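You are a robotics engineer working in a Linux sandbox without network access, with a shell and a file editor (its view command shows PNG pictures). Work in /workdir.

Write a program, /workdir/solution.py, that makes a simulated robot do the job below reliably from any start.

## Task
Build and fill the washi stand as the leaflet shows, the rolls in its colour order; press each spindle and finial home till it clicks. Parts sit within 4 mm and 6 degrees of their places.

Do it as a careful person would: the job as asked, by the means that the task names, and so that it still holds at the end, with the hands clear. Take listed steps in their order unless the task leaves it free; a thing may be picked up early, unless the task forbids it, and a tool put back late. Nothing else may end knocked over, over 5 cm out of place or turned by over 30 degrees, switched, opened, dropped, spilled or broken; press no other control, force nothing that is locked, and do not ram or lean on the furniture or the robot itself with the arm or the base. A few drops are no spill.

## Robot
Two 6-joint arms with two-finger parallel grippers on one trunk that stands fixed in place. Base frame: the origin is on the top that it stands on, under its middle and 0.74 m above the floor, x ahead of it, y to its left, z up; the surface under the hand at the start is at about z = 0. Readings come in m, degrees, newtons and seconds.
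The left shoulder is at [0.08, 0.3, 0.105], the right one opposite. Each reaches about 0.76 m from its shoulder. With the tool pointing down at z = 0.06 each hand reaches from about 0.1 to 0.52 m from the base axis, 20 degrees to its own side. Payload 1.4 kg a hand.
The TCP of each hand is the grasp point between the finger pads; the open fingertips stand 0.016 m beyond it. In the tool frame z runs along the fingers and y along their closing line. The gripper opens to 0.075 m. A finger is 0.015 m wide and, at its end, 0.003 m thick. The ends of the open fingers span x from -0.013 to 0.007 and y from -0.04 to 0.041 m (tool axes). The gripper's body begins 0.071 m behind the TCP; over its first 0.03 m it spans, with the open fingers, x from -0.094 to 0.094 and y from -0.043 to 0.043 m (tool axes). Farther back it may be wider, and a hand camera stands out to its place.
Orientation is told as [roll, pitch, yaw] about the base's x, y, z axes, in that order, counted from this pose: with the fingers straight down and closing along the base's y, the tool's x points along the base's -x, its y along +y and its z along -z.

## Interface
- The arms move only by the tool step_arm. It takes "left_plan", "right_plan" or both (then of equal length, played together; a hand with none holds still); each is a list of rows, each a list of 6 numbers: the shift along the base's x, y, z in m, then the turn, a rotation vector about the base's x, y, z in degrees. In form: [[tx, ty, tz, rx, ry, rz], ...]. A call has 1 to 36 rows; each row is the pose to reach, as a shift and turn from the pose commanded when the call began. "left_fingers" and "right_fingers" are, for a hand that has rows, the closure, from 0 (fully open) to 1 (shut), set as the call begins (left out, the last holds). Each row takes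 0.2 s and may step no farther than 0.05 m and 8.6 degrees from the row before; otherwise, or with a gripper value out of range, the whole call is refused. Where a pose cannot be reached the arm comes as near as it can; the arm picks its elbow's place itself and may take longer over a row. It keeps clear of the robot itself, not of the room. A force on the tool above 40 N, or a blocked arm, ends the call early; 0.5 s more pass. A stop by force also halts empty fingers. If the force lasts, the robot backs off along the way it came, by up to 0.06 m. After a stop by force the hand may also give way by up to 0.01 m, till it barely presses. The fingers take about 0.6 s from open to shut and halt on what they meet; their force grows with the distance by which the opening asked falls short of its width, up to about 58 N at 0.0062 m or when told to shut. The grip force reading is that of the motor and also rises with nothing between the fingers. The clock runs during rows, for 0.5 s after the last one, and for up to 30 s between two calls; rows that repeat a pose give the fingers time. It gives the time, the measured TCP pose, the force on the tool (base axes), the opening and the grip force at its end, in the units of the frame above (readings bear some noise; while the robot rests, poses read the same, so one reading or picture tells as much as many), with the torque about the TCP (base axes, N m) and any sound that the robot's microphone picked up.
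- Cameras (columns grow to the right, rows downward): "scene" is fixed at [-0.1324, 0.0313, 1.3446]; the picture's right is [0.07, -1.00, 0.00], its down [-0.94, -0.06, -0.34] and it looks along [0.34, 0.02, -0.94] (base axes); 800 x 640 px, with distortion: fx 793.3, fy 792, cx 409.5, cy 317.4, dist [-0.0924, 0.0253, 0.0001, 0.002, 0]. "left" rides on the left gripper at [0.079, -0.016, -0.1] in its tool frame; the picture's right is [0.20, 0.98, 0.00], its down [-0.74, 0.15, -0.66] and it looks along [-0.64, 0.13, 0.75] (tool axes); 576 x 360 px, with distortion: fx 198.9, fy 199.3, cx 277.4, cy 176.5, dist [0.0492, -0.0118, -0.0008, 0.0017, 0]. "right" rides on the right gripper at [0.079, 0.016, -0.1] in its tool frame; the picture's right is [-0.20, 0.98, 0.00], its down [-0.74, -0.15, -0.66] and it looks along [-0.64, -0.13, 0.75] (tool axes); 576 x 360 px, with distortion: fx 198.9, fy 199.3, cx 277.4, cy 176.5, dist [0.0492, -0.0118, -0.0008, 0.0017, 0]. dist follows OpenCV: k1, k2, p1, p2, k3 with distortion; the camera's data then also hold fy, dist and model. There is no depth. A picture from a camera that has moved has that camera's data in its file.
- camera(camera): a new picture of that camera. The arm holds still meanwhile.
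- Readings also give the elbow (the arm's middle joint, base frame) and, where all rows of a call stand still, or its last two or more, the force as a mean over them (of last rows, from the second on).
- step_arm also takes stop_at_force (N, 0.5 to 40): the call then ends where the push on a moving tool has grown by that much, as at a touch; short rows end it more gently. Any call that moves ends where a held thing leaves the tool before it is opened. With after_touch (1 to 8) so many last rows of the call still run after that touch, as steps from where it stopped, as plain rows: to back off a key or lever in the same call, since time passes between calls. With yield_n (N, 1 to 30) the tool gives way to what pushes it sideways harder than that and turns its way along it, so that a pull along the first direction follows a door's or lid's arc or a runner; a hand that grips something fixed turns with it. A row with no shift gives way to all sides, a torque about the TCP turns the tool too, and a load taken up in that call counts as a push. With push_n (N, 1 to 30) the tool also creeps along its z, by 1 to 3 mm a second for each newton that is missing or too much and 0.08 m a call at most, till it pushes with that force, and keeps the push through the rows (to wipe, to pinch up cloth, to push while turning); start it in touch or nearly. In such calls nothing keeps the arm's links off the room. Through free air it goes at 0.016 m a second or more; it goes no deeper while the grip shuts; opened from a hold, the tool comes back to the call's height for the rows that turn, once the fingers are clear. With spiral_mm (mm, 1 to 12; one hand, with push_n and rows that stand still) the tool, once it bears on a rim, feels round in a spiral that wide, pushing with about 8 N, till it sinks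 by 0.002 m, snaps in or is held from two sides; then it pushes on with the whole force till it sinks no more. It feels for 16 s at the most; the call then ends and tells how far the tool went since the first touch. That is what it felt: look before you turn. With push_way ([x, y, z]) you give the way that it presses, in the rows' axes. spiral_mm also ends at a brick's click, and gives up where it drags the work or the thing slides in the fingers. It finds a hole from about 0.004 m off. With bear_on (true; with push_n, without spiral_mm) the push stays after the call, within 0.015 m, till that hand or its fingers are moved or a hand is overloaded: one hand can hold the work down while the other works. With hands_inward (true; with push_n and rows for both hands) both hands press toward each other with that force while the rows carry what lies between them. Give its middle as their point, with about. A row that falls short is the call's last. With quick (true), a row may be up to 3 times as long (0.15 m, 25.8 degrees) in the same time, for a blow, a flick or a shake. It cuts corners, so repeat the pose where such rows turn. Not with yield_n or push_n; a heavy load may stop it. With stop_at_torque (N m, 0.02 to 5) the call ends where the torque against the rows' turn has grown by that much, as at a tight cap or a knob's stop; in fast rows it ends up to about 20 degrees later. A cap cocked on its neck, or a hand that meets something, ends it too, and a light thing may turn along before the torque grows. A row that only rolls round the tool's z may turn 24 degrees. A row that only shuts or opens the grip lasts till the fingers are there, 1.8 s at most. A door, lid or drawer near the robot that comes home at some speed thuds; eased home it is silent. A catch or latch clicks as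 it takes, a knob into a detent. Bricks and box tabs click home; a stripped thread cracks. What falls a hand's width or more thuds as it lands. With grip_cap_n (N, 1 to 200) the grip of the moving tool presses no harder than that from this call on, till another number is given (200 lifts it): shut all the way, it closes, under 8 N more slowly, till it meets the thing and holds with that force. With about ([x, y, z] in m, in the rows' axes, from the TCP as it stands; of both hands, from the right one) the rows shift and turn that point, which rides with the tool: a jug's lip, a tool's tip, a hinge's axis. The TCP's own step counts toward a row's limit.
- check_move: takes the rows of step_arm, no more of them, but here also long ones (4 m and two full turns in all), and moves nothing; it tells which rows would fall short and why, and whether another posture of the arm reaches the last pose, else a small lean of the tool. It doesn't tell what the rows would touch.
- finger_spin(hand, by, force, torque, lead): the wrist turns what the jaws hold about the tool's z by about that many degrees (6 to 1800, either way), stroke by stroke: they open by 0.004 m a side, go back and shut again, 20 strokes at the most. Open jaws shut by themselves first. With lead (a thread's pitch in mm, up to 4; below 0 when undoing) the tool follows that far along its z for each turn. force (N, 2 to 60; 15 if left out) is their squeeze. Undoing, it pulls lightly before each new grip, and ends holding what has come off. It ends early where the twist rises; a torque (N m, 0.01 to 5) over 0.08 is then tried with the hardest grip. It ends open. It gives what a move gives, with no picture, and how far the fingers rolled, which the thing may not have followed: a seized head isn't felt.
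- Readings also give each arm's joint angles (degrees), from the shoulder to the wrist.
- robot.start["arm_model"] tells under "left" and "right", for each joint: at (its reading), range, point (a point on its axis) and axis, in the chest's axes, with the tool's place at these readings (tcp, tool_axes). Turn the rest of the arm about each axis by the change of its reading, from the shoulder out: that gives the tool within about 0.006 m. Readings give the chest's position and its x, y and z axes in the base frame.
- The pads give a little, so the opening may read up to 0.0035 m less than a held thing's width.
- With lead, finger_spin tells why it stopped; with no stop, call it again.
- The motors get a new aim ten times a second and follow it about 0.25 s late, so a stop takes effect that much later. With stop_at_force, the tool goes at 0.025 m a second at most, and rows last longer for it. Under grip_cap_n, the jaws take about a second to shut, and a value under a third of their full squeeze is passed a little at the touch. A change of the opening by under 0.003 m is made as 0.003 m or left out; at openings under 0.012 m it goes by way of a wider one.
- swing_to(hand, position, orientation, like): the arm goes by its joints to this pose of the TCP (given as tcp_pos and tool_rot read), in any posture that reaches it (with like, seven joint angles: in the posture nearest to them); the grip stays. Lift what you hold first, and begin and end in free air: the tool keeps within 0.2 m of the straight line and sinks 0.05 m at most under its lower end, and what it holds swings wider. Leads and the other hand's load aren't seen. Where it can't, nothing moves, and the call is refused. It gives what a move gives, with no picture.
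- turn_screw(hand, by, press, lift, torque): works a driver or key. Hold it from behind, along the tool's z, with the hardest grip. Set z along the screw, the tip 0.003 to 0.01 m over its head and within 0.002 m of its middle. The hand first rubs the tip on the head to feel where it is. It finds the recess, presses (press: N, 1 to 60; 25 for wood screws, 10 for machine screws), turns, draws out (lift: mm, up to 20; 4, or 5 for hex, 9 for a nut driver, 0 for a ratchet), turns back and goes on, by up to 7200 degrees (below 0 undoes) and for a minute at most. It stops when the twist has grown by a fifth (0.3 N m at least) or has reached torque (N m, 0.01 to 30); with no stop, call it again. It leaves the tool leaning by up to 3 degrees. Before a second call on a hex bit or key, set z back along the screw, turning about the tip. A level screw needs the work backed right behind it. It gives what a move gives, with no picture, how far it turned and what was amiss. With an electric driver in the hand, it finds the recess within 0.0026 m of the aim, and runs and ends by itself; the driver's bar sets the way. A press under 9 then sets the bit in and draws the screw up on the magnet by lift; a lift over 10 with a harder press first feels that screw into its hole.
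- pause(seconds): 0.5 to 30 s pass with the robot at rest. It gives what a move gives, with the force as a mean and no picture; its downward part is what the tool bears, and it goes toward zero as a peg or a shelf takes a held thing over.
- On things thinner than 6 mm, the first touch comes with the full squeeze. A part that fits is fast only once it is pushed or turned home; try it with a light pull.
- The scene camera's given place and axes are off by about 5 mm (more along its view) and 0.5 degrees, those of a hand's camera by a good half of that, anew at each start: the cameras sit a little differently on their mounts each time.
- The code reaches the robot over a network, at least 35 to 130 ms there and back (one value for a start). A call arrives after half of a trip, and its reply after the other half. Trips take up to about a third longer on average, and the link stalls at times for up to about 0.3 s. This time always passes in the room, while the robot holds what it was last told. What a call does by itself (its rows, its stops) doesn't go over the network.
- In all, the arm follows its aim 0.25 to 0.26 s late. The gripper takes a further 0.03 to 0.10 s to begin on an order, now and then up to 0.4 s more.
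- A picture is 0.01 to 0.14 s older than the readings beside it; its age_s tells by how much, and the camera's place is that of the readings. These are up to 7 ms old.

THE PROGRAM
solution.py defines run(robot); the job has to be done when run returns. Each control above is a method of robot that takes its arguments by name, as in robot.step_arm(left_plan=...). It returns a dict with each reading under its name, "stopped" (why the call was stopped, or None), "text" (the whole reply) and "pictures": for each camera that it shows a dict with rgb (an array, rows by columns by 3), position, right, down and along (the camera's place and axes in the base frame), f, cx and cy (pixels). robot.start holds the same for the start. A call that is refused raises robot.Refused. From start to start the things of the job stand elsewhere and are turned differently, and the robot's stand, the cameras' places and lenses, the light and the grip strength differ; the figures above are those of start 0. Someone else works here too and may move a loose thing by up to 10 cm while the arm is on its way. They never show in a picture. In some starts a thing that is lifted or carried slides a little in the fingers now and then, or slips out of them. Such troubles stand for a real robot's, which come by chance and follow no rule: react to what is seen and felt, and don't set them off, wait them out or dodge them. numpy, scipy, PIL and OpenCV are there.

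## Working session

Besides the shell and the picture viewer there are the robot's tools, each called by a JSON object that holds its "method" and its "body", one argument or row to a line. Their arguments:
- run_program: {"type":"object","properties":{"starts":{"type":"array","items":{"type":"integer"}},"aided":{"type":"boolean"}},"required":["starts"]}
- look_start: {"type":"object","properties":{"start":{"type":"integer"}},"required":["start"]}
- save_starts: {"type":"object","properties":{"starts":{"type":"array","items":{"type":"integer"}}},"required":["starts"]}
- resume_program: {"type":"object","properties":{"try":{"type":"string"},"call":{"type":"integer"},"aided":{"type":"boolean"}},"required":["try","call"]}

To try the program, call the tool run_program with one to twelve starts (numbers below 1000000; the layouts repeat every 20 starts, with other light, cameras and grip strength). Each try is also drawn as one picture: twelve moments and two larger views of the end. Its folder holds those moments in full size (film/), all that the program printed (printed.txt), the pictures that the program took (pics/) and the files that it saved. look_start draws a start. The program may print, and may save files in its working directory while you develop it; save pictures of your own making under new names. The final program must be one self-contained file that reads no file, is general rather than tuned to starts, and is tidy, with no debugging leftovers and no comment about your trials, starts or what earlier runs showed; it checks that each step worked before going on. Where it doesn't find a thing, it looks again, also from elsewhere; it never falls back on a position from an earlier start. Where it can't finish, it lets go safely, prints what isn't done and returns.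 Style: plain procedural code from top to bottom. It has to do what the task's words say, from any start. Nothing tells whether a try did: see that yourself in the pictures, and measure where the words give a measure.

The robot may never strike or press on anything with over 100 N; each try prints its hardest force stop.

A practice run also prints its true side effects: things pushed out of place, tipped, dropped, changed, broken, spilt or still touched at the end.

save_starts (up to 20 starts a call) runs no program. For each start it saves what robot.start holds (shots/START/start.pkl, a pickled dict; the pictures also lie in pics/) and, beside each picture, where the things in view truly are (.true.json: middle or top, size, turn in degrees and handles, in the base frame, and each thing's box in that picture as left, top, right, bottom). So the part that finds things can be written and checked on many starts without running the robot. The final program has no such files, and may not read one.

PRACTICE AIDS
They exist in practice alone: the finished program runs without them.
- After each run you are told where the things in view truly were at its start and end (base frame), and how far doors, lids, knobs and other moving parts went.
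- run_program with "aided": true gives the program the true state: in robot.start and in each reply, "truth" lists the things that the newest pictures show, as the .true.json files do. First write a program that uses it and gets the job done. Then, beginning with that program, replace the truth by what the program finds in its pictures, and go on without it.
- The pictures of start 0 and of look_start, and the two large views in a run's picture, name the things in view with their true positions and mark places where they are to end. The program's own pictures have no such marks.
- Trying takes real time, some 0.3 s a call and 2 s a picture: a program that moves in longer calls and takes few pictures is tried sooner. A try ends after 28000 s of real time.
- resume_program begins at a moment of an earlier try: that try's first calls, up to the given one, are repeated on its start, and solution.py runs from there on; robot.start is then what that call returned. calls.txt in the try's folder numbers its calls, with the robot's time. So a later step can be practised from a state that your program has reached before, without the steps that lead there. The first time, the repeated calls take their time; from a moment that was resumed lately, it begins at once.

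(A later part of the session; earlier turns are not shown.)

View /workdir/v/a.png

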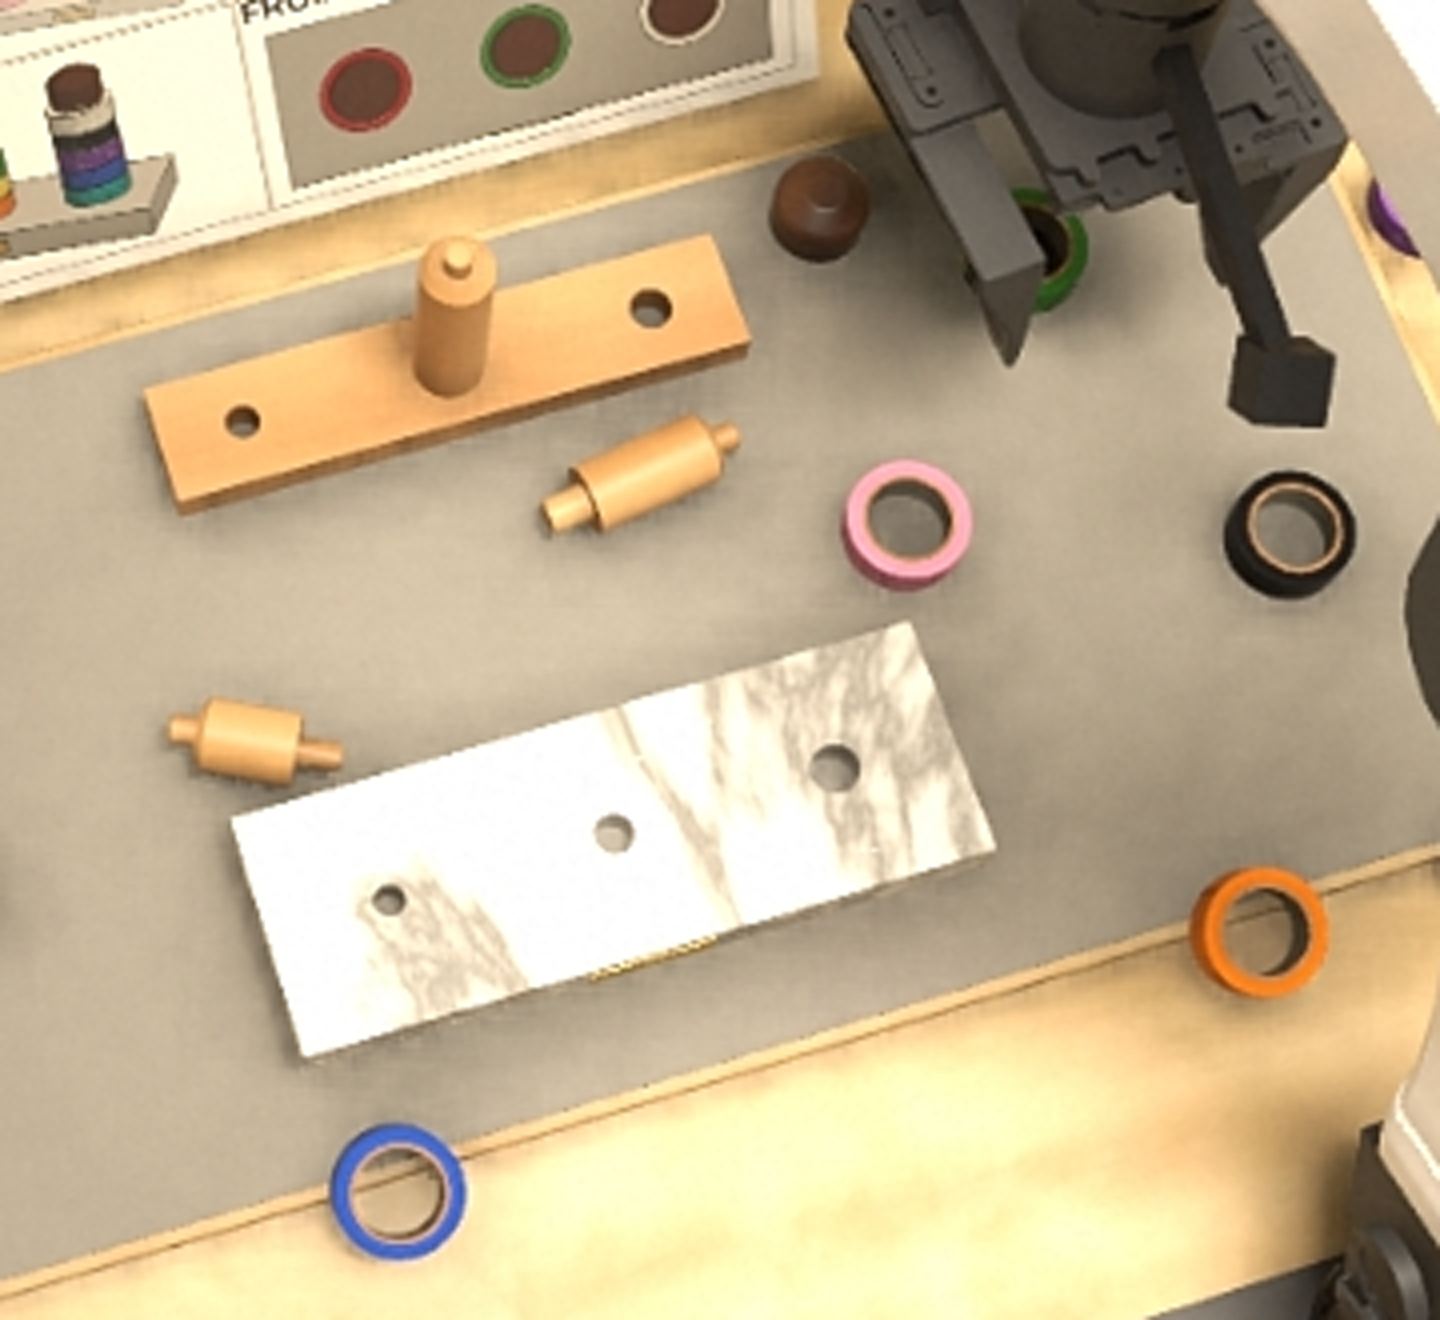

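View /workdir/runs/002_start17/pics/000_scene.png

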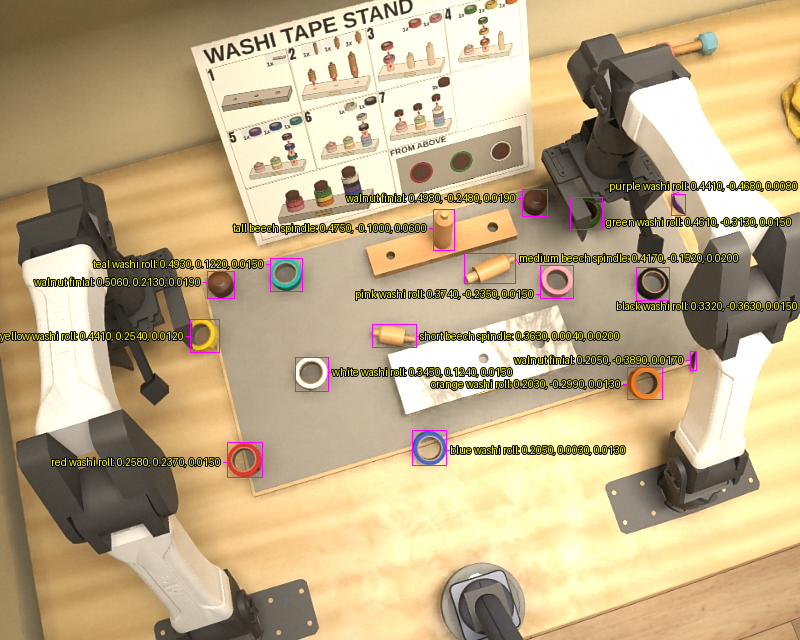

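```bash
cd /workdir; cat > solution.py <<'EOF'
import time, os, numpy as np
def show(tag, r):
    print(tag, 't', r['t'], r['left_tcp_pos'], r['left_tool_rot'], r['left_wrist_force'], r['left_width'], r['stopped'], list(r.get('pictures', {})), round(time.time()-T0,1))
T0=time.time()
def run(robot):
    print(os.getcwd(), os.cpu_count(), [a for a in dir(robot) if not a.startswith('_')])
    print(robot.start.keys())
    r = robot.step_arm(left_plan=[[0,0,0,0,0,0]])
    print(r['text']); print(r.keys()); show('still', r)
    r = robot.step_arm(left_plan=[[0,0,0.02,0,0,0],[0,0,0.04,0,0,0]])
    show('up40', r)
    r = robot.pause(seconds=1); show('pause', r)
    for ax in range(3):
        for sgn in (1,-1,1):
            for k in range(6):
                d=[0]*6; d[ax]=0.002*sgn
                r = robot.step_arm(left_plan=[d]); show(f'ax{ax} {sgn}', r)
    r = robot.check_move(left_plan=[[0.3,0,0,0,0,0]]); print(r)
    r = robot.check_move(left_plan=[[0.03,0,0,0,0,0]]); print(r)
    r = robot.camera(camera='left'); print(r['text']); print(r.keys(), time.time()-T0)
    r = robot.camera(camera='scene'); print(r['text']); print(time.time()-T0)
    print(r.get('truth'))
    r = robot.swing_to(hand='left', position=[0.3,0.1,0.2], orientation=[0,0,0]); print(r['text']); show('swing', r)
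    r = robot.camera(camera='left')
    r = robot.step_arm(left_plan=[[0,0,0,0,0,0]], left_fingers=0.5); show('f', r)
    r = robot.camera(camera='left')
    r = robot.step_arm(left_plan=[[0,0,0,0,0,0]], left_fingers=1); show('f', r)
    r = robot.camera(camera='left')
EOF
```

```text
(no output)
```

{"method": "run_program", "body": {
  "starts": [0],
  "aided": true
}}

```text
start 0: the program crashed; ended at 47 s after 62 calls; force stops 0; side effects: none; picture: runs/003_start0/film.png
truly, at the start (base frame, m): pink washi roll middle [0.393, 0.138, 0.015], turned 109.0 degrees; red washi roll middle [0.471, 0.395, 0.013], turned 11.0 degrees; orange washi roll middle [0.357, -0.281, 0.015], turned 11.0 degrees; yellow washi roll middle [0.27, 0.222, 0.015], turned 132.0 degrees; green washi roll middle [0.494, -0.128, 0.015], turned -5.0 degrees; teal washi roll middle [0.398, -0.024, 0.015], turned -98.0 degrees; blue washi roll middle [0.196, 0.231, 0.012], turned -16.0 degrees; purple washi roll middle [0.171, -0.037, 0.008], turned -93.0 degrees; black washi roll middle [0.273, -0.295, 0.013], turned 31.0 degrees; white washi roll middle [0.459, 0.241, 0.015], turned -8.0 degrees; short beech spindle middle [0.433, -0.133, 0.02], turned -89.0 degrees; walnut finial middle [0.237, 0.409, 0.012], turned -144.0 degrees; medium beech spindle middle [0.375, 0.254, 0.02], turned -164.0 degrees; walnut finial middle [0.109, -0.116, 0.012], turned 28.0 degrees; tall beech spindle middle [0.475, 0.05, 0.06], turned 90.0 degrees; walnut finial middle [0.37, -0.111, 0.019], turned 83.0 degrees
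truly, at the end (base frame, m): pink washi roll middle [0.393, 0.138, 0.015], turned 109.0 degrees; red washi roll middle [0.471, 0.395, 0.013], turned 11.0 degrees; orange washi roll middle [0.357, -0.281, 0.015], turned 11.0 degrees; yellow washi roll middle [0.27, 0.222, 0.015], turned 132.0 degrees; green washi roll middle [0.494, -0.128, 0.015], turned -5.0 degrees; teal washi roll middle [0.398, -0.024, 0.015], turned -98.0 degrees; blue washi roll middle [0.196, 0.231, 0.012], turned -16.0 degrees; purple washi roll middle [0.171, -0.037, 0.008], turned -93.0 degrees; black washi roll middle [0.273, -0.295, 0.013], turned 31.0 degrees; white washi roll middle [0.459, 0.241, 0.015], turned -8.0 degrees; short beech spindle middle [0.433, -0.133, 0.02], turned -89.0 degrees; walnut finial middle [0.237, 0.409, 0.012], turned -144.0 degrees; medium beech spindle middle [0.375, 0.254, 0.02], turned -164.0 degrees; walnut finial middle [0.109, -0.116, 0.012], turned 28.0 degrees; tall beech spindle middle [0.475, 0.05, 0.06], turned 90.0 degrees; walnut finial middle [0.37, -0.111, 0.019], turned 83.0 degrees
.042, 0.015], 'yaw': 132.0, 'tilt': 0, 'foot_top_z': [0.007, 0.022]}, {'name': 'green washi roll', 'centre': [0.494, -0.128, 0.015], 'size': [0.042, 0.042, 0.015], 'yaw': -5.0, 'tilt': 0, 'foot_top_z': [0.007, 0.022]}, {'name': 'teal washi roll', 'centre': [0.398, -0.024, 0.015], 'size': [0.042, 0.042, 0.015], 'yaw': -98.0, 'tilt': 0, 'foot_top_z': [0.007, 0.022]}, {'name': 'blue washi roll', 'centre': [0.196, 0.231, 0.012], 'size': [0.042, 0.042, 0.015], 'yaw': -16.0, 'tilt': 12, 'foot_top_z': [-0.001, 0.024]}, {'name': 'purple washi roll', 'centre': [0.171, -0.037, 0.008], 'size': [0.042, 0.042, 0.015], 'yaw': -93.0, 'tilt': 0, 'foot_top_z': [0.0, 0.015]}, {'name':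 'black washi roll', 'centre': [0.273, -0.295, 0.013], 'size': [0.042, 0.042, 0.015], 'yaw': 31.0, 'tilt': 17, 'foot_top_z': [-0.002, 0.029]}, {'name': 'white washi roll', 'centre': [0.459, 0.241, 0.015], 'size': [0.042, 0.042, 0.015], 'yaw': -8.0, 'tilt': 0, 'foot_top_z': [0.007, 0.022]}, {'name': 'short beech spindle', 'centre': [0.433, -0.133, 0.02], 'size': [0.026, 0.026, 0.059], 'yaw': -89.0, 'tilt': 90, 'foot_top_z': [0.007, 0.033]}, {'name': 'walnut finial', 'centre': [0.237, 0.409, 0.012], 'size': [0.035, 0.033, 0.023], 'yaw': -144.0, 'tilt': 0, 'foot_top_z': [0.0, 0.023]}, {'name': 'medium beech spindle', 'centre': [0.375, 0.254, 0.02], 'size': [0.026, 0.026, 0.074], 'yaw': -164.0, 'tilt': 90, 'foot_top_z': [0.007, 0.033]}, {'name': 'walnut finial', 'centre': [0.109, -0.116, 0.012], 'size': [0.035, 0.033, 0.023], 'yaw': 28.0, 'tilt': 0, 'foot_top_z': [0.0, 0.023]}, {'name': 'tall beech spindle', 'centre': [0.475, 0.05, 0.06], 'size': [0.026, 0.026, 0.104], 'yaw': 90.0, 'tilt': 0, 'foot_top_z': [0.008, 0.112]}, {'name': 'walnut finial', 'centre': [0.37, -0.111, 0.019], 'size': [0.035, 0.033, 0.023], 'yaw': 83.0, 'tilt': 0, 'foot_top_z': [0.007, 0.03]}]
Traceback (most recent call last):
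  File "solution.py", line 23, in run
    r = robot.swing_to(hand='left', position=[0.3,0.1,0.2], orientation=[0,0,0]); print(r['text']); show('swing', r)
Refused: it found no way there; nothing moved
```

```bash
cd /workdir; ls runs/003_start0 runs/003_start0/pics | head -40; cut -c1-400 runs/003_start0/printed.txt | head -150; head -5 runs/003_start0/calls.txt
```

```text
runs/003_start0:
calls.txt
film
film.png
pics
printed.txt
solution.py

runs/003_start0/pics:
000_left.json
000_left.png
000_right.json
000_right.png
000_scene.json
000_scene.png
068_left.json
068_left.png
069_scene.json
069_scene.png
/workdir/runs/003_start0 2 ['Refused', 'start']
dict_keys(['stopped', 'text', 't', 'left_tcp_pos', 'left_tool_rot', 'left_wrist_force', 'left_ft_torque', 'left_width', 'left_grasp_force', 'left_joint angles', 'left_elbow', 'right_tcp_pos', 'right_tool_rot', 'right_wrist_force', 'right_ft_torque', 'right_width', 'right_grasp_force', 'right_joint angles', 'right_elbow', 'chest position', 'chest axes', 'truth', 'pictures', 'arm_model'])
t: 0.8
left_tcp_pos: [0.3972, 0.2972, 0.1133]
left_tool_rot: [-0.1, 1.2, 0.0]
left_wrist_force: [-0.3, -1.3, 0.8]
left_mean force: [0.16, -0.05, -0.22]
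left_ft_torque: [-0.03, 0.0, 0.02]
left_width: 0.075
left_grasp_force: 0.0
left_joint angles: [0.4, 25.7, 0.0, 75.9, 79.6, 89.9, 0.4]
left_elbow: [0.194, 0.299, 0.3431]
right_tcp_pos: [0.3981, -0.2975, 0.1203]
right_tool_rot: [0.1, 1.7, 0.0]
right_wrist_force: [-1.0, 0.3, 0.7]
right_mean force: [-0.53, 0.19, -0.18]
right_ft_torque: [-0.03, 0.0, 0.0]
right_width: 0.075
right_grasp_force: 0.0
right_joint angles: [0.4, 26.4, 0.0, 73.3, 81.9, 89.9, 0.4]
right_elbow: [0.1971, -0.2989, 0.341]
left joints allow a turn about the tool's z of: [120.0, -120.0]
chest position: [0.0001, 0.0001, 0.1049]
chest axes: [[1.0, 0.0, 0.0], [0.0, 1.0, 0.0], [0.0, 0.0, 1.0]]
dict_keys(['stopped', 'text', 't', 'left_tcp_pos', 'left_tool_rot', 'left_wrist_force', 'left_mean force', 'left_ft_torque', 'left_width', 'left_grasp_force', 'left_joint angles', 'left_elbow', 'right_tcp_pos', 'right_tool_rot', 'right_wrist_force', 'right_mean force', 'right_ft_torque', 'right_width', 'right_grasp_force', 'right_joint angles', 'right_elbow', "left joints allow a turn about the to
still t 0.8 [0.3972, 0.2972, 0.1133] [-0.1, 1.2, 0.0] [-0.3, -1.3, 0.8] 0.075 None [] 0.6
up40 t 1.8 [0.3959, 0.2971, 0.1496] [-0.1, 0.9, 0.0] [-3.3, 0.6, -1.7] 0.075 None [] 1.3
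pause t 3.4 [0.3963, 0.2967, 0.1496] [-0.1, 0.8, 0.0] [-2.0, -0.1, -0.9] 0.075 None [] 2.2
ax0 1 t 4.2 [0.3978, 0.2968, 0.149] [-0.1, 0.8, 0.0] [0.1, 0.1, -0.1] 0.075 None [] 2.7
ax0 1 t 5.0 [0.3992, 0.2973, 0.1483] [-0.1, 0.8, 0.0] [-1.8, 0.9, -0.9] 0.075 None [] 3.2
ax0 1 t 5.7 [0.4012, 0.2969, 0.1478] [-0.1, 0.7, 0.0] [-1.7, -0.2, 0.4] 0.075 None [] 3.7
ax0 1 t 6.5 [0.4038, 0.2973, 0.1474] [-0.1, 0.6, 0.0] [1.3, -0.6, 1.0] 0.075 None [] 4.7
ax0 1 t 7.3 [0.4037, 0.2972, 0.1473] [-0.1, 0.6, 0.0] [-0.6, -0.8, 0.5] 0.075 None [] 5.3
ax0 1 t 8.1 [0.4041, 0.2974, 0.1471] [-0.1, 0.5, 0.1] [-2.4, -0.1, -0.5] 0.075 None [] 5.8
ax0 -1 t 8.9 [0.4035, 0.2977, 0.1459] [-0.1, 0.7, 0.1] [7.1, -0.4, 3.1] 0.075 None [] 6.4
ax0 -1 t 9.7 [0.4009, 0.2968, 0.1446] [-0.1, 1.0, 0.0] [-8.1, -0.2, -3.9] 0.075 None [] 6.9
ax0 -1 t 10.5 [0.3991, 0.2975, 0.1444] [-0.1, 0.9, 0.0] [4.0, 0.1, 1.9] 0.075 None [] 7.5
ax0 -1 t 11.3 [0.3971, 0.2974, 0.145] [-0.1, 0.9, 0.0] [3.5, -0.1, 0.8] 0.075 None [] 8.0
ax0 -1 t 12.1 [0.395, 0.2975, 0.145] [-0.1, 1.0, 0.0] [2.2, 0.1, 1.1] 0.075 None [] 8.9
ax0 -1 t 12.8 [0.393, 0.2971, 0.1449] [-0.1, 0.9, 0.0] [2.1, -0.7, 1.3] 0.075 None [] 9.4
ax0 1 t 13.6 [0.3939, 0.298, 0.1461] [-0.1, 0.7, 0.1] [-7.4, 0.4, -4.4] 0.075 None [] 10.0
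ax0 1 t 14.4 [0.3968, 0.2977, 0.1465] [-0.1, 0.4, 0.0] [-2.6, 0.0, -1.6] 0.075 None [] 10.5
ax0 1 t 15.2 [0.3987, 0.2975, 0.1464] [-0.1, 0.4, 0.0] [-2.4, 0.2, -0.4] 0.075 None [] 11.0
ax0 1 t 16.0 [0.4017, 0.2977, 0.1469] [-0.1, 0.4, 0.0] [1.5, -0.9, 0.9] 0.075 None [] 11.5
ax0 1 t 16.8 [0.4033, 0.2973, 0.1465] [-0.1, 0.5, 0.0] [-8.5, 0.0, -4.1] 0.075 None [] 12.0
ax0 1 t 17.6 [0.4057, 0.2974, 0.1466] [-0.1, 0.4, 0.0] [-2.8, 0.5, -1.6] 0.075 None [] 12.8
ax1 1 t 18.4 [0.4058, 0.2987, 0.1464] [-0.1, 0.4, 0.0] [-4.9, -0.9, -2.0] 0.075 None [] 13.3
ax1 1 t 19.2 [0.4059, 0.3009, 0.1465] [-0.1, 0.3, 0.1] [0.1, 0.9, -0.8] 0.075 None [] 13.8
ax1 1 t 19.9 [0.4059, 0.303, 0.1466] [-0.1, 0.3, 0.1] [-0.5, 0.1, -0.3] 0.075 None [] 14.3
ax1 1 t 20.7 [0.4057, 0.3052, 0.1466] [-0.1, 0.3, 0.1] [-0.3, -0.3, -0.1] 0.075 None [] 14.8
ax1 1 t 21.5 [0.4058, 0.3076, 0.1466] [-0.1, 0.3, 0.1] [-1.0, -0.3, 0.0] 0.075 None [] 15.3
ax1 1 t 22.3 [0.4059, 0.3086, 0.1463] [-0.1, 0.3, 0.1] [-1.1, -0.3, -0.6] 0.075 None [] 15.8
ax1 -1 t 23.1 [0.4056, 0.3078, 0.1464] [-0.1, 0.3, 0.0] [-1.8, -0.5, -1.3] 0.075 None [] 16.7
ax1 -1 t 23.9 [0.4057, 0.3066, 0.1463] [-0.1, 0.3, 0.0] [-1.0, 0.2, -1.2] 0.075 None [] 17.3
ax1 -1 t 24.7 [0.4055, 0.3047, 0.1464] [-0.1, 0.4, 0.0] [0.2, 0.5, 0.2] 0.075 None [] 17.8
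ax1 -1 t 25.5 [0.4055, 0.3029, 0.1466] [-0.1, 0.4, 0.0] [-1.6, 0.8, -0.7] 0.075 None [] 18.3
ax1 -1 t 26.3 [0.4056, 0.3008, 0.1464] [-0.1, 0.4, 0.0] [-2.7, 0.2, -1.6] 0.075 None [] 18.8
ax1 -1 t 27.1 [0.4054, 0.2987, 0.1466] [-0.1, 0.4, -0.1] [-0.8, 0.2, -0.3] 0.075 None [] 19.3
ax1 1 t 27.9 [0.4053, 0.3003, 0.1465] [-0.1, 0.5, 0.1] [-7.0, -0.3, -3.7] 0.075 None [] 19.8
ax1 1 t 28.6 [0.4054, 0.3015, 0.1465] [-0.1, 0.5, 0.1] [-6.2, -0.4, -2.8] 0.075 None [] 20.7
ax1 1 t 29.4 [0.4051, 0.3036, 0.1463] [-0.1, 0.5, 0.1] [-6.4, -0.6, -2.7] 0.075 None [] 21.2
ax1 1 t 30.2 [0.4053, 0.3058, 0.1464] [-0.1, 0.5, 0.1] [-2.0, -0.7, -2.8] 0.075 None [] 21.8
ax1 1 t 31.0 [0.4054, 0.3077, 0.1464] [-0.1, 0.5, 0.1] [-2.8, -0.5, -1.9] 0.075 None [] 22.3
ax1 1 t 31.8 [0.4054, 0.3103, 0.1466] [-0.1, 0.4, 0.1] [0.8, 0.2, 0.4] 0.075 None [] 22.8
ax2 1 t 32.6 [0.405, 0.3099, 0.1472] [-0.1, 0.5, 0.0] [6.2, 1.0, 3.7] 0.075 None [] 23.3
ax2 1 t 33.5 [0.4052, 0.3103, 0.1472] [0.0, 0.2, 0.0] [8.5, 0.2, 3.3] 0.075 None [] 23.9
ax2 1 t 34.3 [0.4047, 0.3096, 0.1468] [-0.1, 0.4, 0.0] [0.9, -0.5, 0.6] 0.075 None [] 24.8
ax2 1 t 35.0 [0.4044, 0.3099, 0.1476] [-0.1, 0.4, 0.0] [2.6, 0.1, 1.4] 0.075 None [] 25.3
ax2 1 t 35.9 [0.4041, 0.3099, 0.1478] [-0.1, 0.2, 0.0] [-2.1, -0.3, -1.6] 0.075 None [] 25.8
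ax2 1 t 36.6 [0.4042, 0.3098, 0.1479] [-0.1, 0.2, 0.0] [1.5, -0.4, 0.2] 0.075 None [] 26.3
ax2 -1 t 37.4 [0.4035, 0.3105, 0.1475] [-0.1, 0.2, 0.1] [-5.4, -0.5, -3.5] 0.075 None [] 26.8
ax2 -1 t 38.2 [0.404, 0.3097, 0.1464] [-0.1, 0.1, 0.0] [2.1, 0.1, 0.7] 0.075 None [] 27.3
ax2 -1 t 39.0 [0.4041, 0.3099, 0.1437] [-0.1, 0.2, 0.0] [1.8, 0.2, 0.9] 0.075 None [] 27.9
ax2 -1 t 39.8 [0.404, 0.3095, 0.1413] [-0.1, 0.3, 0.0] [2.1, 1.3, 1.2] 0.075 None [] 28.8
ax2 -1 t 40.6 [0.4042, 0.3095, 0.139] [-0.1, 0.3, 0.0] [2.4, -0.2, 0.6] 0.075 None [] 29.4
ax2 -1 t 41.4 [0.4041, 0.3096, 0.1371] [-0.1, 0.4, 0.0] [3.1, -0.4, 1.0] 0.075 None [] 29.9
ax2 1 t 42.2 [0.4039, 0.3095, 0.1372] [-0.1, 0.4, 0.0] [0.8, 0.6, 0.1] 0.075 None [] 30.5
ax2 1 t 43.0 [0.4032, 0.3093, 0.1398] [-0.1, 0.4, 0.0] [-0.2, 0.4, -3.4] 0.075 None [] 31.1
ax2 1 t 43.8 [0.4047, 0.3095, 0.143] [-0.1, 0.0, 0.0] [-0.9, -0.4, -1.1] 0.075 None [] 31.6
ax2 1 t 44.5 [0.4034, 0.3094, 0.1439] [-0.1, 0.2, 0.0] [-5.0, -0.3, -3.8] 0.075 None [] 32.1
ax2 1 t 45.3 [0.4036, 0.3093, 0.1464] [-0.1, 0.1, 0.0] [-1.1, 0.1, -2.0] 0.075 None [] 33.1
ax2 1 t 46.1 [0.4028, 0.3095, 0.1487] [-0.1, 0.2, 0.0] [-1.0, -0.2, -0.5] 0.075 None [] 33.6
{'stopped': None, 'text': 'left hand would fall short: row 1 (row 1: joint 4 at its end (1 is at the shoulder); short by 0.296 m and 0.0 degrees; no clear posture reaches the last pose from here)', 'left hand would fall short': 'row 1 (row 1: joint 4 at its end (1 is at the shoulder); short by 0.296 m and 0.0 degrees; no clear posture reaches the last pose from here)', 'truth': [{'name': 'pink was
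{'stopped': None, 'text': 'left hand would fall short: row 1 (row 1: joint 4 at its end (1 is at the shoulder); short by 0.026 m and 0.0 degrees; no clear posture reaches the last pose from here; it does with the tool turned by [11.0, -11.0, 0.0] degrees about the base axes)', 'left hand would fall short': 'row 1 (row 1: joint 4 at its end (1 is at the shoulder); short by 0.026 m and 0.0 degrees; 
taken
dict_keys(['stopped', 'text', 'taken', 'truth', 'pictures']) 34.34660840034485
taken
35.37479209899902
[{'name': 'pink washi roll', 'centre': [0.393, 0.138, 0.015], 'size': [0.042, 0.042, 0.015], 'yaw': 109.0, 'tilt': 0, 'foot_top_z': [0.007, 0.022]}, {'name': 'red washi roll', 'centre': [0.471, 0.395, 0.013], 'size': [0.042, 0.042, 0.015], 'yaw': 11.0, 'tilt': 16, 'foot_top_z': [-0.001, 0.027]}, {'name': 'orange washi roll', 'centre': [0.357, -0.281, 0.015], 'size': [0.042, 0.042, 0.015], 'yaw': 1
Traceback (most recent call last):
  File "solution.py", line 23, in run
    r = robot.swing_to(hand='left', position=[0.3,0.1,0.2], orientation=[0,0,0]); print(r['text']); show('swing', r)
Refused: it found no way there; nothing moved
1 0.8 s step_arm
2 1.8 s step_arm
3 3.4 s pause
4 4.2 s step_arm
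5 5.0 s step_arm
```

```bash
cd /workdir; mkdir -p dev; cat > dev/kin.py <<'EOF'
import numpy as np, cv2, pickle, time
from scipy.spatial.transform import Rotation as Rot
DOWN = np.diag([-1.0, 1.0, -1.0])
SIDE = {'left': 1, 'right': -1}
L1, L2, L3, L4, OFF, BEND = 0.264, 0.2522, 0.0741, 0.1662, 0.044, np.radians(13.77)
def rot(v): return Rot.from_rotvec(v).as_matrix()
def rvec(R): return Rot.from_matrix(R).as_rotvec()
def Rz(d): return rot([0,0,np.radians(d)])
def Ry(d): return rot([0,np.radians(d),0])
def Rx(d): return rot([np.radians(d),0,0])
def tool(head, tilt, lean=0): return Rz(head) @ Rx(lean) @ Ry(-tilt) @ DOWN
def pose(r, h):
    return np.array(r[h+'_tcp_pos']), Rot.from_euler('xyz', r[h+'_tool_rot'], degrees=True).as_matrix() @ DOWN
def ik(h, p, R):
    """q: heading, shoulder, elbow, wrist pitch, wrist yaw, roll (deg); nan if out of reach"""
    w = p - L4*R[:,2] - OFF*R[:,0] - [0.06, 0.3*SIDE[h], 0.105]
    a = np.arctan2(w[1], w[0])
    e = np.array([np.cos(a), np.sin(a), 0]); n = np.array([-np.sin(a), np.cos(a), 0])
    z = R[:,2]
    yaw = np.arcsin(np.clip(z@n,-1,1)); link = np.arctan2(z@e, z[2]) % (2*np.pi)
    r = np.hypot(w[0], w[1]) - 0.02 - L3*np.sin(link); hh = w[2] - L3*np.cos(link)
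    c = (r*r+hh*hh-L1*L1-L2*L2)/(2*L1*L2)
    if abs(c) > 1: return np.full(6, np.nan)
    el = np.arccos(c); sh = np.arctan2(r, hh) - np.arctan2(L2*np.sin(el), L1+L2*np.cos(el))
    x0 = np.cos(link)*e - np.sin(link)*np.array([0,0,1.])
    roll = np.arctan2(R[:,0] @ np.cross(z, x0), R[:,0] @ x0)
    return np.degrees([a, sh, el+BEND, link-sh-el-BEND, yaw, roll])
def fk(h, q):
    a, sh, el, wp, yaw, roll = np.radians(q)
    A = rot([0,0,a]); link = sh+el+wp
    d = lambda t: np.array([np.sin(t), 0, np.cos(t)])
    w = np.array([0.02,0,0]) + L1*d(sh) + L2*d(sh+el-BEND) + L3*d(link)
    R = A @ rot([0,link,0]) @ rot([-yaw,0,0]) @ rot([0,0,roll])
    return A@w + [0.06, 0.3*SIDE[h], 0.105] + L4*R[:,2] + OFF*R[:,0], R
LO = np.array([-148,-88,2,-88,-88,-118.]); HI = np.array([148,118,175,88,88,118.])
def margin(q): return -99 if np.isnan(q[0]) else min((q-LO).min(), (HI-q).min())
S = {'r': None, 'log': []}
def call(robot, name, **kw):
    r = getattr(robot, name)(**kw)
    if 't' in r: S['r'] = r
    return r
def rows_to(p0, R0, poses):
    return [[*map(float, p-p0), *map(float, np.degrees(rvec(R@R0.T)))] for p,R in poses]
def go(robot, h, p, R, joint=True, step=0.035, **kw):
    p = np.array(p, float)
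    p0, R0 = pose(S['r'], h)
    q0, q1 = ik(h,p0,R0), ik(h,p,R)
    assert margin(q1) > 0, (p, q1)
    n = 1
    while True:
        if joint: ps = [fk(h, q0+(q1-q0)*k/n) for k in range(n+1)]
        else: ps = [(p0+(p-p0)*k/n, rot(rvec(R@R0.T)*k/n)@R0) for k in range(n+1)]
        if all(np.linalg.norm(a[0]-b[0])<=step and np.linalg.norm(rvec(a[1]@b[1].T))<np.radians(8) for a,b in zip(ps,ps[1:])): break
        n += 1
    for i in range(0, n, 36):
        r = call(robot, 'step_arm', **{h+'_plan': rows_to(*ps[i], ps[i+1:i+37])}, **kw)
        if r['stopped']: print('stopped', r['stopped']); break
    return r
def grip(robot, h, c, **kw):
    return call(robot, 'step_arm', **{h+'_plan': [[0]*6], h+'_fingers': c}, **kw)
def snap(robot, cam, tag=''):
    r = robot.camera(camera=cam)
    S['log'].append(dict(tag=tag, cam=cam, pic=r['pictures'][cam], truth=r.get('truth'), r={k:v for k,v in S['r'].items() if k not in('pictures','truth')}))
    return r['pictures'][cam]
def save(): pickle.dump(S['log'], open('log.pkl','wb'))
EOF
python -c "
import sys; sys.path.insert(0,'dev')
from kin import *
np.set_printoptions(precision=3,suppress=True)
s=pickle.load(open('shots/0/start.pkl','rb'))
for h in SIDE:
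    p,R=pose(s,h); q=ik(h,p,R); print(q, s[h+'_joint angles'], fk(h,q)[0]-p, rvec(fk(h,q)[1]@R.T))
q=np.array([20,30,70,50,25,40.]); print(ik('left',*fk('left',q)))
for tilt in [-30,-20,-10,0,10,15,20,25,30,35,40,50]:
    out=[]
    for z in [0.02,0.06,0.1,0.14,0.18,0.22]:
        ok=[r for r in np.arange(0.02,0.8,0.005) if margin(ik('left',np.array([0.06+r,0.3,z]),tool(0,tilt)))>3]
        out.append(f'{min(ok):.2f}-{max(ok):.3f}' if ok else '----------')
    print(tilt,out)
"
```

```text
[-0.344 25.635 75.928 79.636 -0.107 -0.344] [0.3, 25.6, 0.0, 75.9, 79.6, 89.9, 0.4] [ 0.  0. -0.] [-0. -0.  0.]
[ 0.298 26.465 73.222 82.012  0.109  0.297] [0.3, 26.4, 0.0, 73.3, 81.9, 89.9, 0.4] [0. 0. 0.] [ 0. -0. -0.]
[20. 30. 70. 50. 25. 40.]
-30 ['0.02-0.275', '0.02-0.220', '----------', '----------', '----------', '----------']
-20 ['0.02-0.340', '0.02-0.295', '0.08-0.210', '----------', '----------', '----------']
-10 ['0.02-0.400', '0.02-0.370', '0.06-0.315', '----------', '----------', '----------']
0 ['0.02-0.460', '0.02-0.435', '0.05-0.400', '0.11-0.340', '----------', '----------']
10 ['0.02-0.505', '0.03-0.490', '0.05-0.465', '0.09-0.430', '0.15-0.370', '----------']
15 ['0.02-0.530', '0.03-0.515', '0.05-0.495', '0.08-0.465', '0.12-0.420', '0.21-0.330']
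20 ['0.03-0.550', '0.03-0.535', '0.05-0.520', '0.07-0.495', '0.11-0.460', '0.17-0.400']
25 ['0.04-0.575', '0.04-0.560', '0.05-0.540', '0.07-0.520', '0.10-0.490', '0.14-0.445']
30 ['0.06-0.595', '0.05-0.580', '0.05-0.565', '0.06-0.540', '0.08-0.515', '0.12-0.480']
35 ['0.09-0.615', '0.06-0.605', '0.06-0.590', '0.06-0.565', '0.08-0.540', '0.10-0.510']
40 ['0.11-0.640', '0.09-0.625', '0.08-0.610', '0.08-0.590', '0.08-0.565', '0.09-0.535']
50 ['0.16-0.680', '0.14-0.670', '0.11-0.655', '0.10-0.640', '0.10-0.615', '0.10-0.590']
```

```bash
cd /workdir; cat > dev/e2.py <<'EOF'
def run(robot):
    S['r'] = robot.start
    rng = np.random.default_rng(1)
    M = np.array([0.295,-0.05,0.023])
    for h in ['left','right']:
        sg = SIDE[h]
        go(robot, h, [0.33,0.3*sg,0.17], tool(0,25))
        snap(robot,h,'open')
        grip(robot,h,0.44); snap(robot,h,'g42')
        grip(robot,h,0.65); snap(robot,h,'g26')
        grip(robot,h,1); snap(robot,h,'shut')
        grip(robot,h,0)
        go(robot, h, [0.28,0.1*sg-0.05,0.17], tool(-45*sg,25))
        k=0
        while k<22:
            p = M+[rng.uniform(-0.08,0.03), rng.uniform(-0.1,0.1), rng.uniform(0.05,0.14)]
            az = np.degrees(np.arctan2(p[1]-0.3*sg, p[0]-0.06))
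            R = tool(az+rng.uniform(-20,50)*sg, rng.uniform(0,32), rng.uniform(-12,12))
            if margin(ik(h,p,R))<4: continue
            go(robot,h,p,R); snap(robot,h,'view'); k+=1
            if k%4==0: snap(robot,'scene','view')
        go(robot, h, [0.28,0.1*sg-0.05,0.17], tool(-45*sg,25))
        go(robot, h, [0.33,0.3*sg,0.17], tool(0,25))
    save()
    # the left gripper seen by the right camera
    go(robot,'right',[0.25,-0.2,0.25],tool(90,55))
    for R in [tool(0,30), tool(-45,30), tool(-90,30), tool(-130,20)]:
        go(robot,'left',[0.25,0.06,0.15],R)
        snap(robot,'right','grip'); snap(robot,'scene','grip')
    save()
EOF
cat dev/kin.py dev/e2.py > solution.py; python -c "
import sys; sys.path.insert(0,'dev')
from kin import *
np.set_printoptions(precision=1,suppress=True)
print(ik('right',np.array([0.25,-0.2,0.25]),tool(90,55)))
for R in [tool(0,30), tool(-45,30), tool(-90,30), tool(-130,20)]: print(ik('left',np.array([0.25,0.06,0.15]),R))
"
```

```text
[ -3.3 -12.7  94.9 102.5  54.9 -95.7]
[-58.9  -2.7 102.3  63.8  25.3 -55.1]
[-52.8 -10.3 110.5  50.    3.9  -6.7]
[-45.7  -6.  106.   57.6 -20.4  40.2]
[-48.8   6.2  91.2  79.4 -19.8  80.7]
```

```bash
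cd /workdir; python -c "
import sys; sys.path.insert(0,'dev')
from kin import *
np.set_printoptions(precision=1,suppress=True)
for p,R in [([0.25,-0.07,0.13],tool(85,50)),([0.25,-0.06,0.12],tool(90,50))]: print(ik('right',np.array(p),R))
"; sed -i "s/go(robot,'right',\[0.25,-0.2,0.25\],tool(90,55))/go(robot,'right',[0.25,-0.07,0.13],tool(85,50))/; s/go(robot,'left',\[0.25,0.06,0.15\],R)/go(robot,'left',[0.27,0.09,0.13],R)/" dev/e2.py; cat dev/kin.py dev/e2.py > solution.py
```

```text
[ 35.9 -20.6 129.6  33.   35.4 -36.6]
[ 36.6 -16.7 128.9  32.4  38.  -40.9]
```

{"method": "run_program", "body": {
  "starts": [4],
  "aided": true
}}

```text
start 4: the program ran to its end; ended at 107 s after 135 calls; force stops 0; side effects: none; picture: runs/004_start4/film.png
truly, at the start (base frame, m): pink washi roll middle [0.35, -0.23, 0.015], turned 164.0 degrees; red washi roll middle [0.268, 0.117, 0.015], turned 174.0 degrees; orange washi roll middle [0.369, -0.33, 0.015], turned -85.0 degrees; yellow washi roll middle [0.266, 0.249, 0.015], turned 47.0 degrees; green washi roll middle [0.494, -0.199, 0.015], turned 68.0 degrees; teal washi roll middle [0.355, 0.165, 0.015], turned 129.0 degrees; blue washi roll middle [0.202, 0.175, 0.013], turned 9.0 degrees; purple washi roll middle [0.381, -0.409, 0.011], turned 20.0 degrees; black washi roll middle [0.305, -0.326, 0.015], turned -161.0 degrees; white washi roll middle [0.403, -0.005, 0.015], turned -135.0 degrees; short beech spindle middle [0.41, -0.258, 0.02], turned 125.0 degrees; walnut finial middle [0.511, 0.301, 0.016], turned -154.0 degrees; medium beech spindle middle [0.465, 0.078, 0.02], turned -129.0 degrees; tall beech spindle middle [0.475, -0.05, 0.06], turned 90.0 degrees; walnut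 finial middle [0.392, -0.112, 0.019], turned 78.0 degrees; tape project board middle [0.37, -0.05, 0.012], turned -90.0 degrees
truly, at the end (base frame, m): pink washi roll middle [0.35, -0.23, 0.015], turned 164.0 degrees; red washi roll middle [0.268, 0.117, 0.015], turned 174.0 degrees; orange washi roll middle [0.369, -0.33, 0.015], turned -85.0 degrees; yellow washi roll middle [0.266, 0.249, 0.015], turned 47.0 degrees; green washi roll middle [0.494, -0.199, 0.015], turned 68.0 degrees; teal washi roll middle [0.355, 0.165, 0.015], turned 129.0 degrees; blue washi roll middle [0.202, 0.175, 0.013], turned 9.0 degrees; purple washi roll middle [0.381, -0.409, 0.011], turned 20.0 degrees; black washi roll middle [0.305, -0.326, 0.015], turned -161.0 degrees; white washi roll middle [0.403, -0.005, 0.015], turned -135.0 degrees; short beech spindle middle [0.41, -0.258, 0.02], turned 125.0 degrees; walnut finial middle [0.511, 0.301, 0.016], turned -154.0 degrees; medium beech spindle middle [0.465, 0.078, 0.02], turned -129.0 degrees; walnut finial middle [0.232, -0.381, 0.019], turned 25.0 degrees; tall beech spindle middle [0.475, -0.05, 0.06], turned 90.0 degrees; walnut finial middle [0.392, -0.112, 0.019], turned 78.0 degrees
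```

```bash
cd /workdir; python -c "
import pickle,cv2,numpy as np
L=pickle.load(open('runs/004_start4/log.pkl','rb'))
print([(i,l['tag'],l['cam']) for i,l in enumerate(L)])
def grid(ims,n): 
    while len(ims)%n: ims.append(ims[0]*0)
    return np.vstack([np.hstack(ims[i:i+n]) for i in range(0,len(ims),n)])[:,:,::-1]
g=[l['pic']['rgb'] for l in L if l['tag']=='grip' and l['cam']=='right']
cv2.imwrite('v/a.png',cv2.resize(grid(g,2),None,fx=1.5,fy=1.5,interpolation=cv2.INTER_CUBIC))
g=[l['pic']['rgb'] for l in L if l['cam']=='left'][:12]
cv2.imwrite('v/b.png',grid(g,3))
g=[l['pic']['rgb'][100:450,150:650] for l in L if l['tag']=='grip' and l['cam']=='scene']
cv2.imwrite('v/c.png',cv2.resize(grid(g,2),None,fx=1.6,fy=1.6,interpolation=cv2.INTER_CUBIC))
"
```

```text
[(0, 'open', 'left'), (1, 'g42', 'left'), (2, 'g26', 'left'), (3, 'shut', 'left'), (4, 'view', 'left'), (5, 'view', 'left'), (6, 'view', 'left'), (7, 'view', 'left'), (8, 'view', 'scene'), (9, 'view', 'left'), (10, 'view', 'left'), (11, 'view', 'left'), (12, 'view', 'left'), (13, 'view', 'scene'), (14, 'view', 'left'), (15, 'view', 'left'), (16, 'view', 'left'), (17, 'view', 'left'), (18, 'view', 'scene'), (19, 'view', 'left'), (20, 'view', 'left'), (21, 'view', 'left'), (22, 'view', 'left'), (23, 'view', 'scene'), (24, 'view', 'left'), (25, 'view', 'left'), (26, 'view', 'left'), (27, 'view', 'left'), (28, 'view', 'scene'), (29, 'view', 'left'), (30, 'view', 'left'), (31, 'open', 'right'), (32, 'g42', 'right'), (33, 'g26', 'right'), (34, 'shut', 'right'), (35, 'view', 'right'), (36, 'view', 'right'), (37, 'view', 'right'), (38, 'view', 'right'), (39, 'view', 'scene'), (40, 'view', 'right'), (41, 'view', 'right'), (42, 'view', 'right'), (43, 'view', 'right'), (44, 'view', 'scene'), (45, 'view', 'right'), (46, 'view',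 'right'), (47, 'view', 'right'), (48, 'view', 'right'), (49, 'view', 'scene'), (50, 'view', 'right'), (51, 'view', 'right'), (52, 'view', 'right'), (53, 'view', 'right'), (54, 'view', 'scene'), (55, 'view', 'right'), (56, 'view', 'right'), (57, 'view', 'right'), (58, 'view', 'right'), (59, 'view', 'scene'), (60, 'view', 'right'), (61, 'view', 'right'), (62, 'grip', 'right'), (63, 'grip', 'scene'), (64, 'grip', 'right'), (65, 'grip', 'scene'), (66, 'grip', 'right'), (67, 'grip', 'scene'), (68, 'grip', 'right'), (69, 'grip', 'scene')]
```

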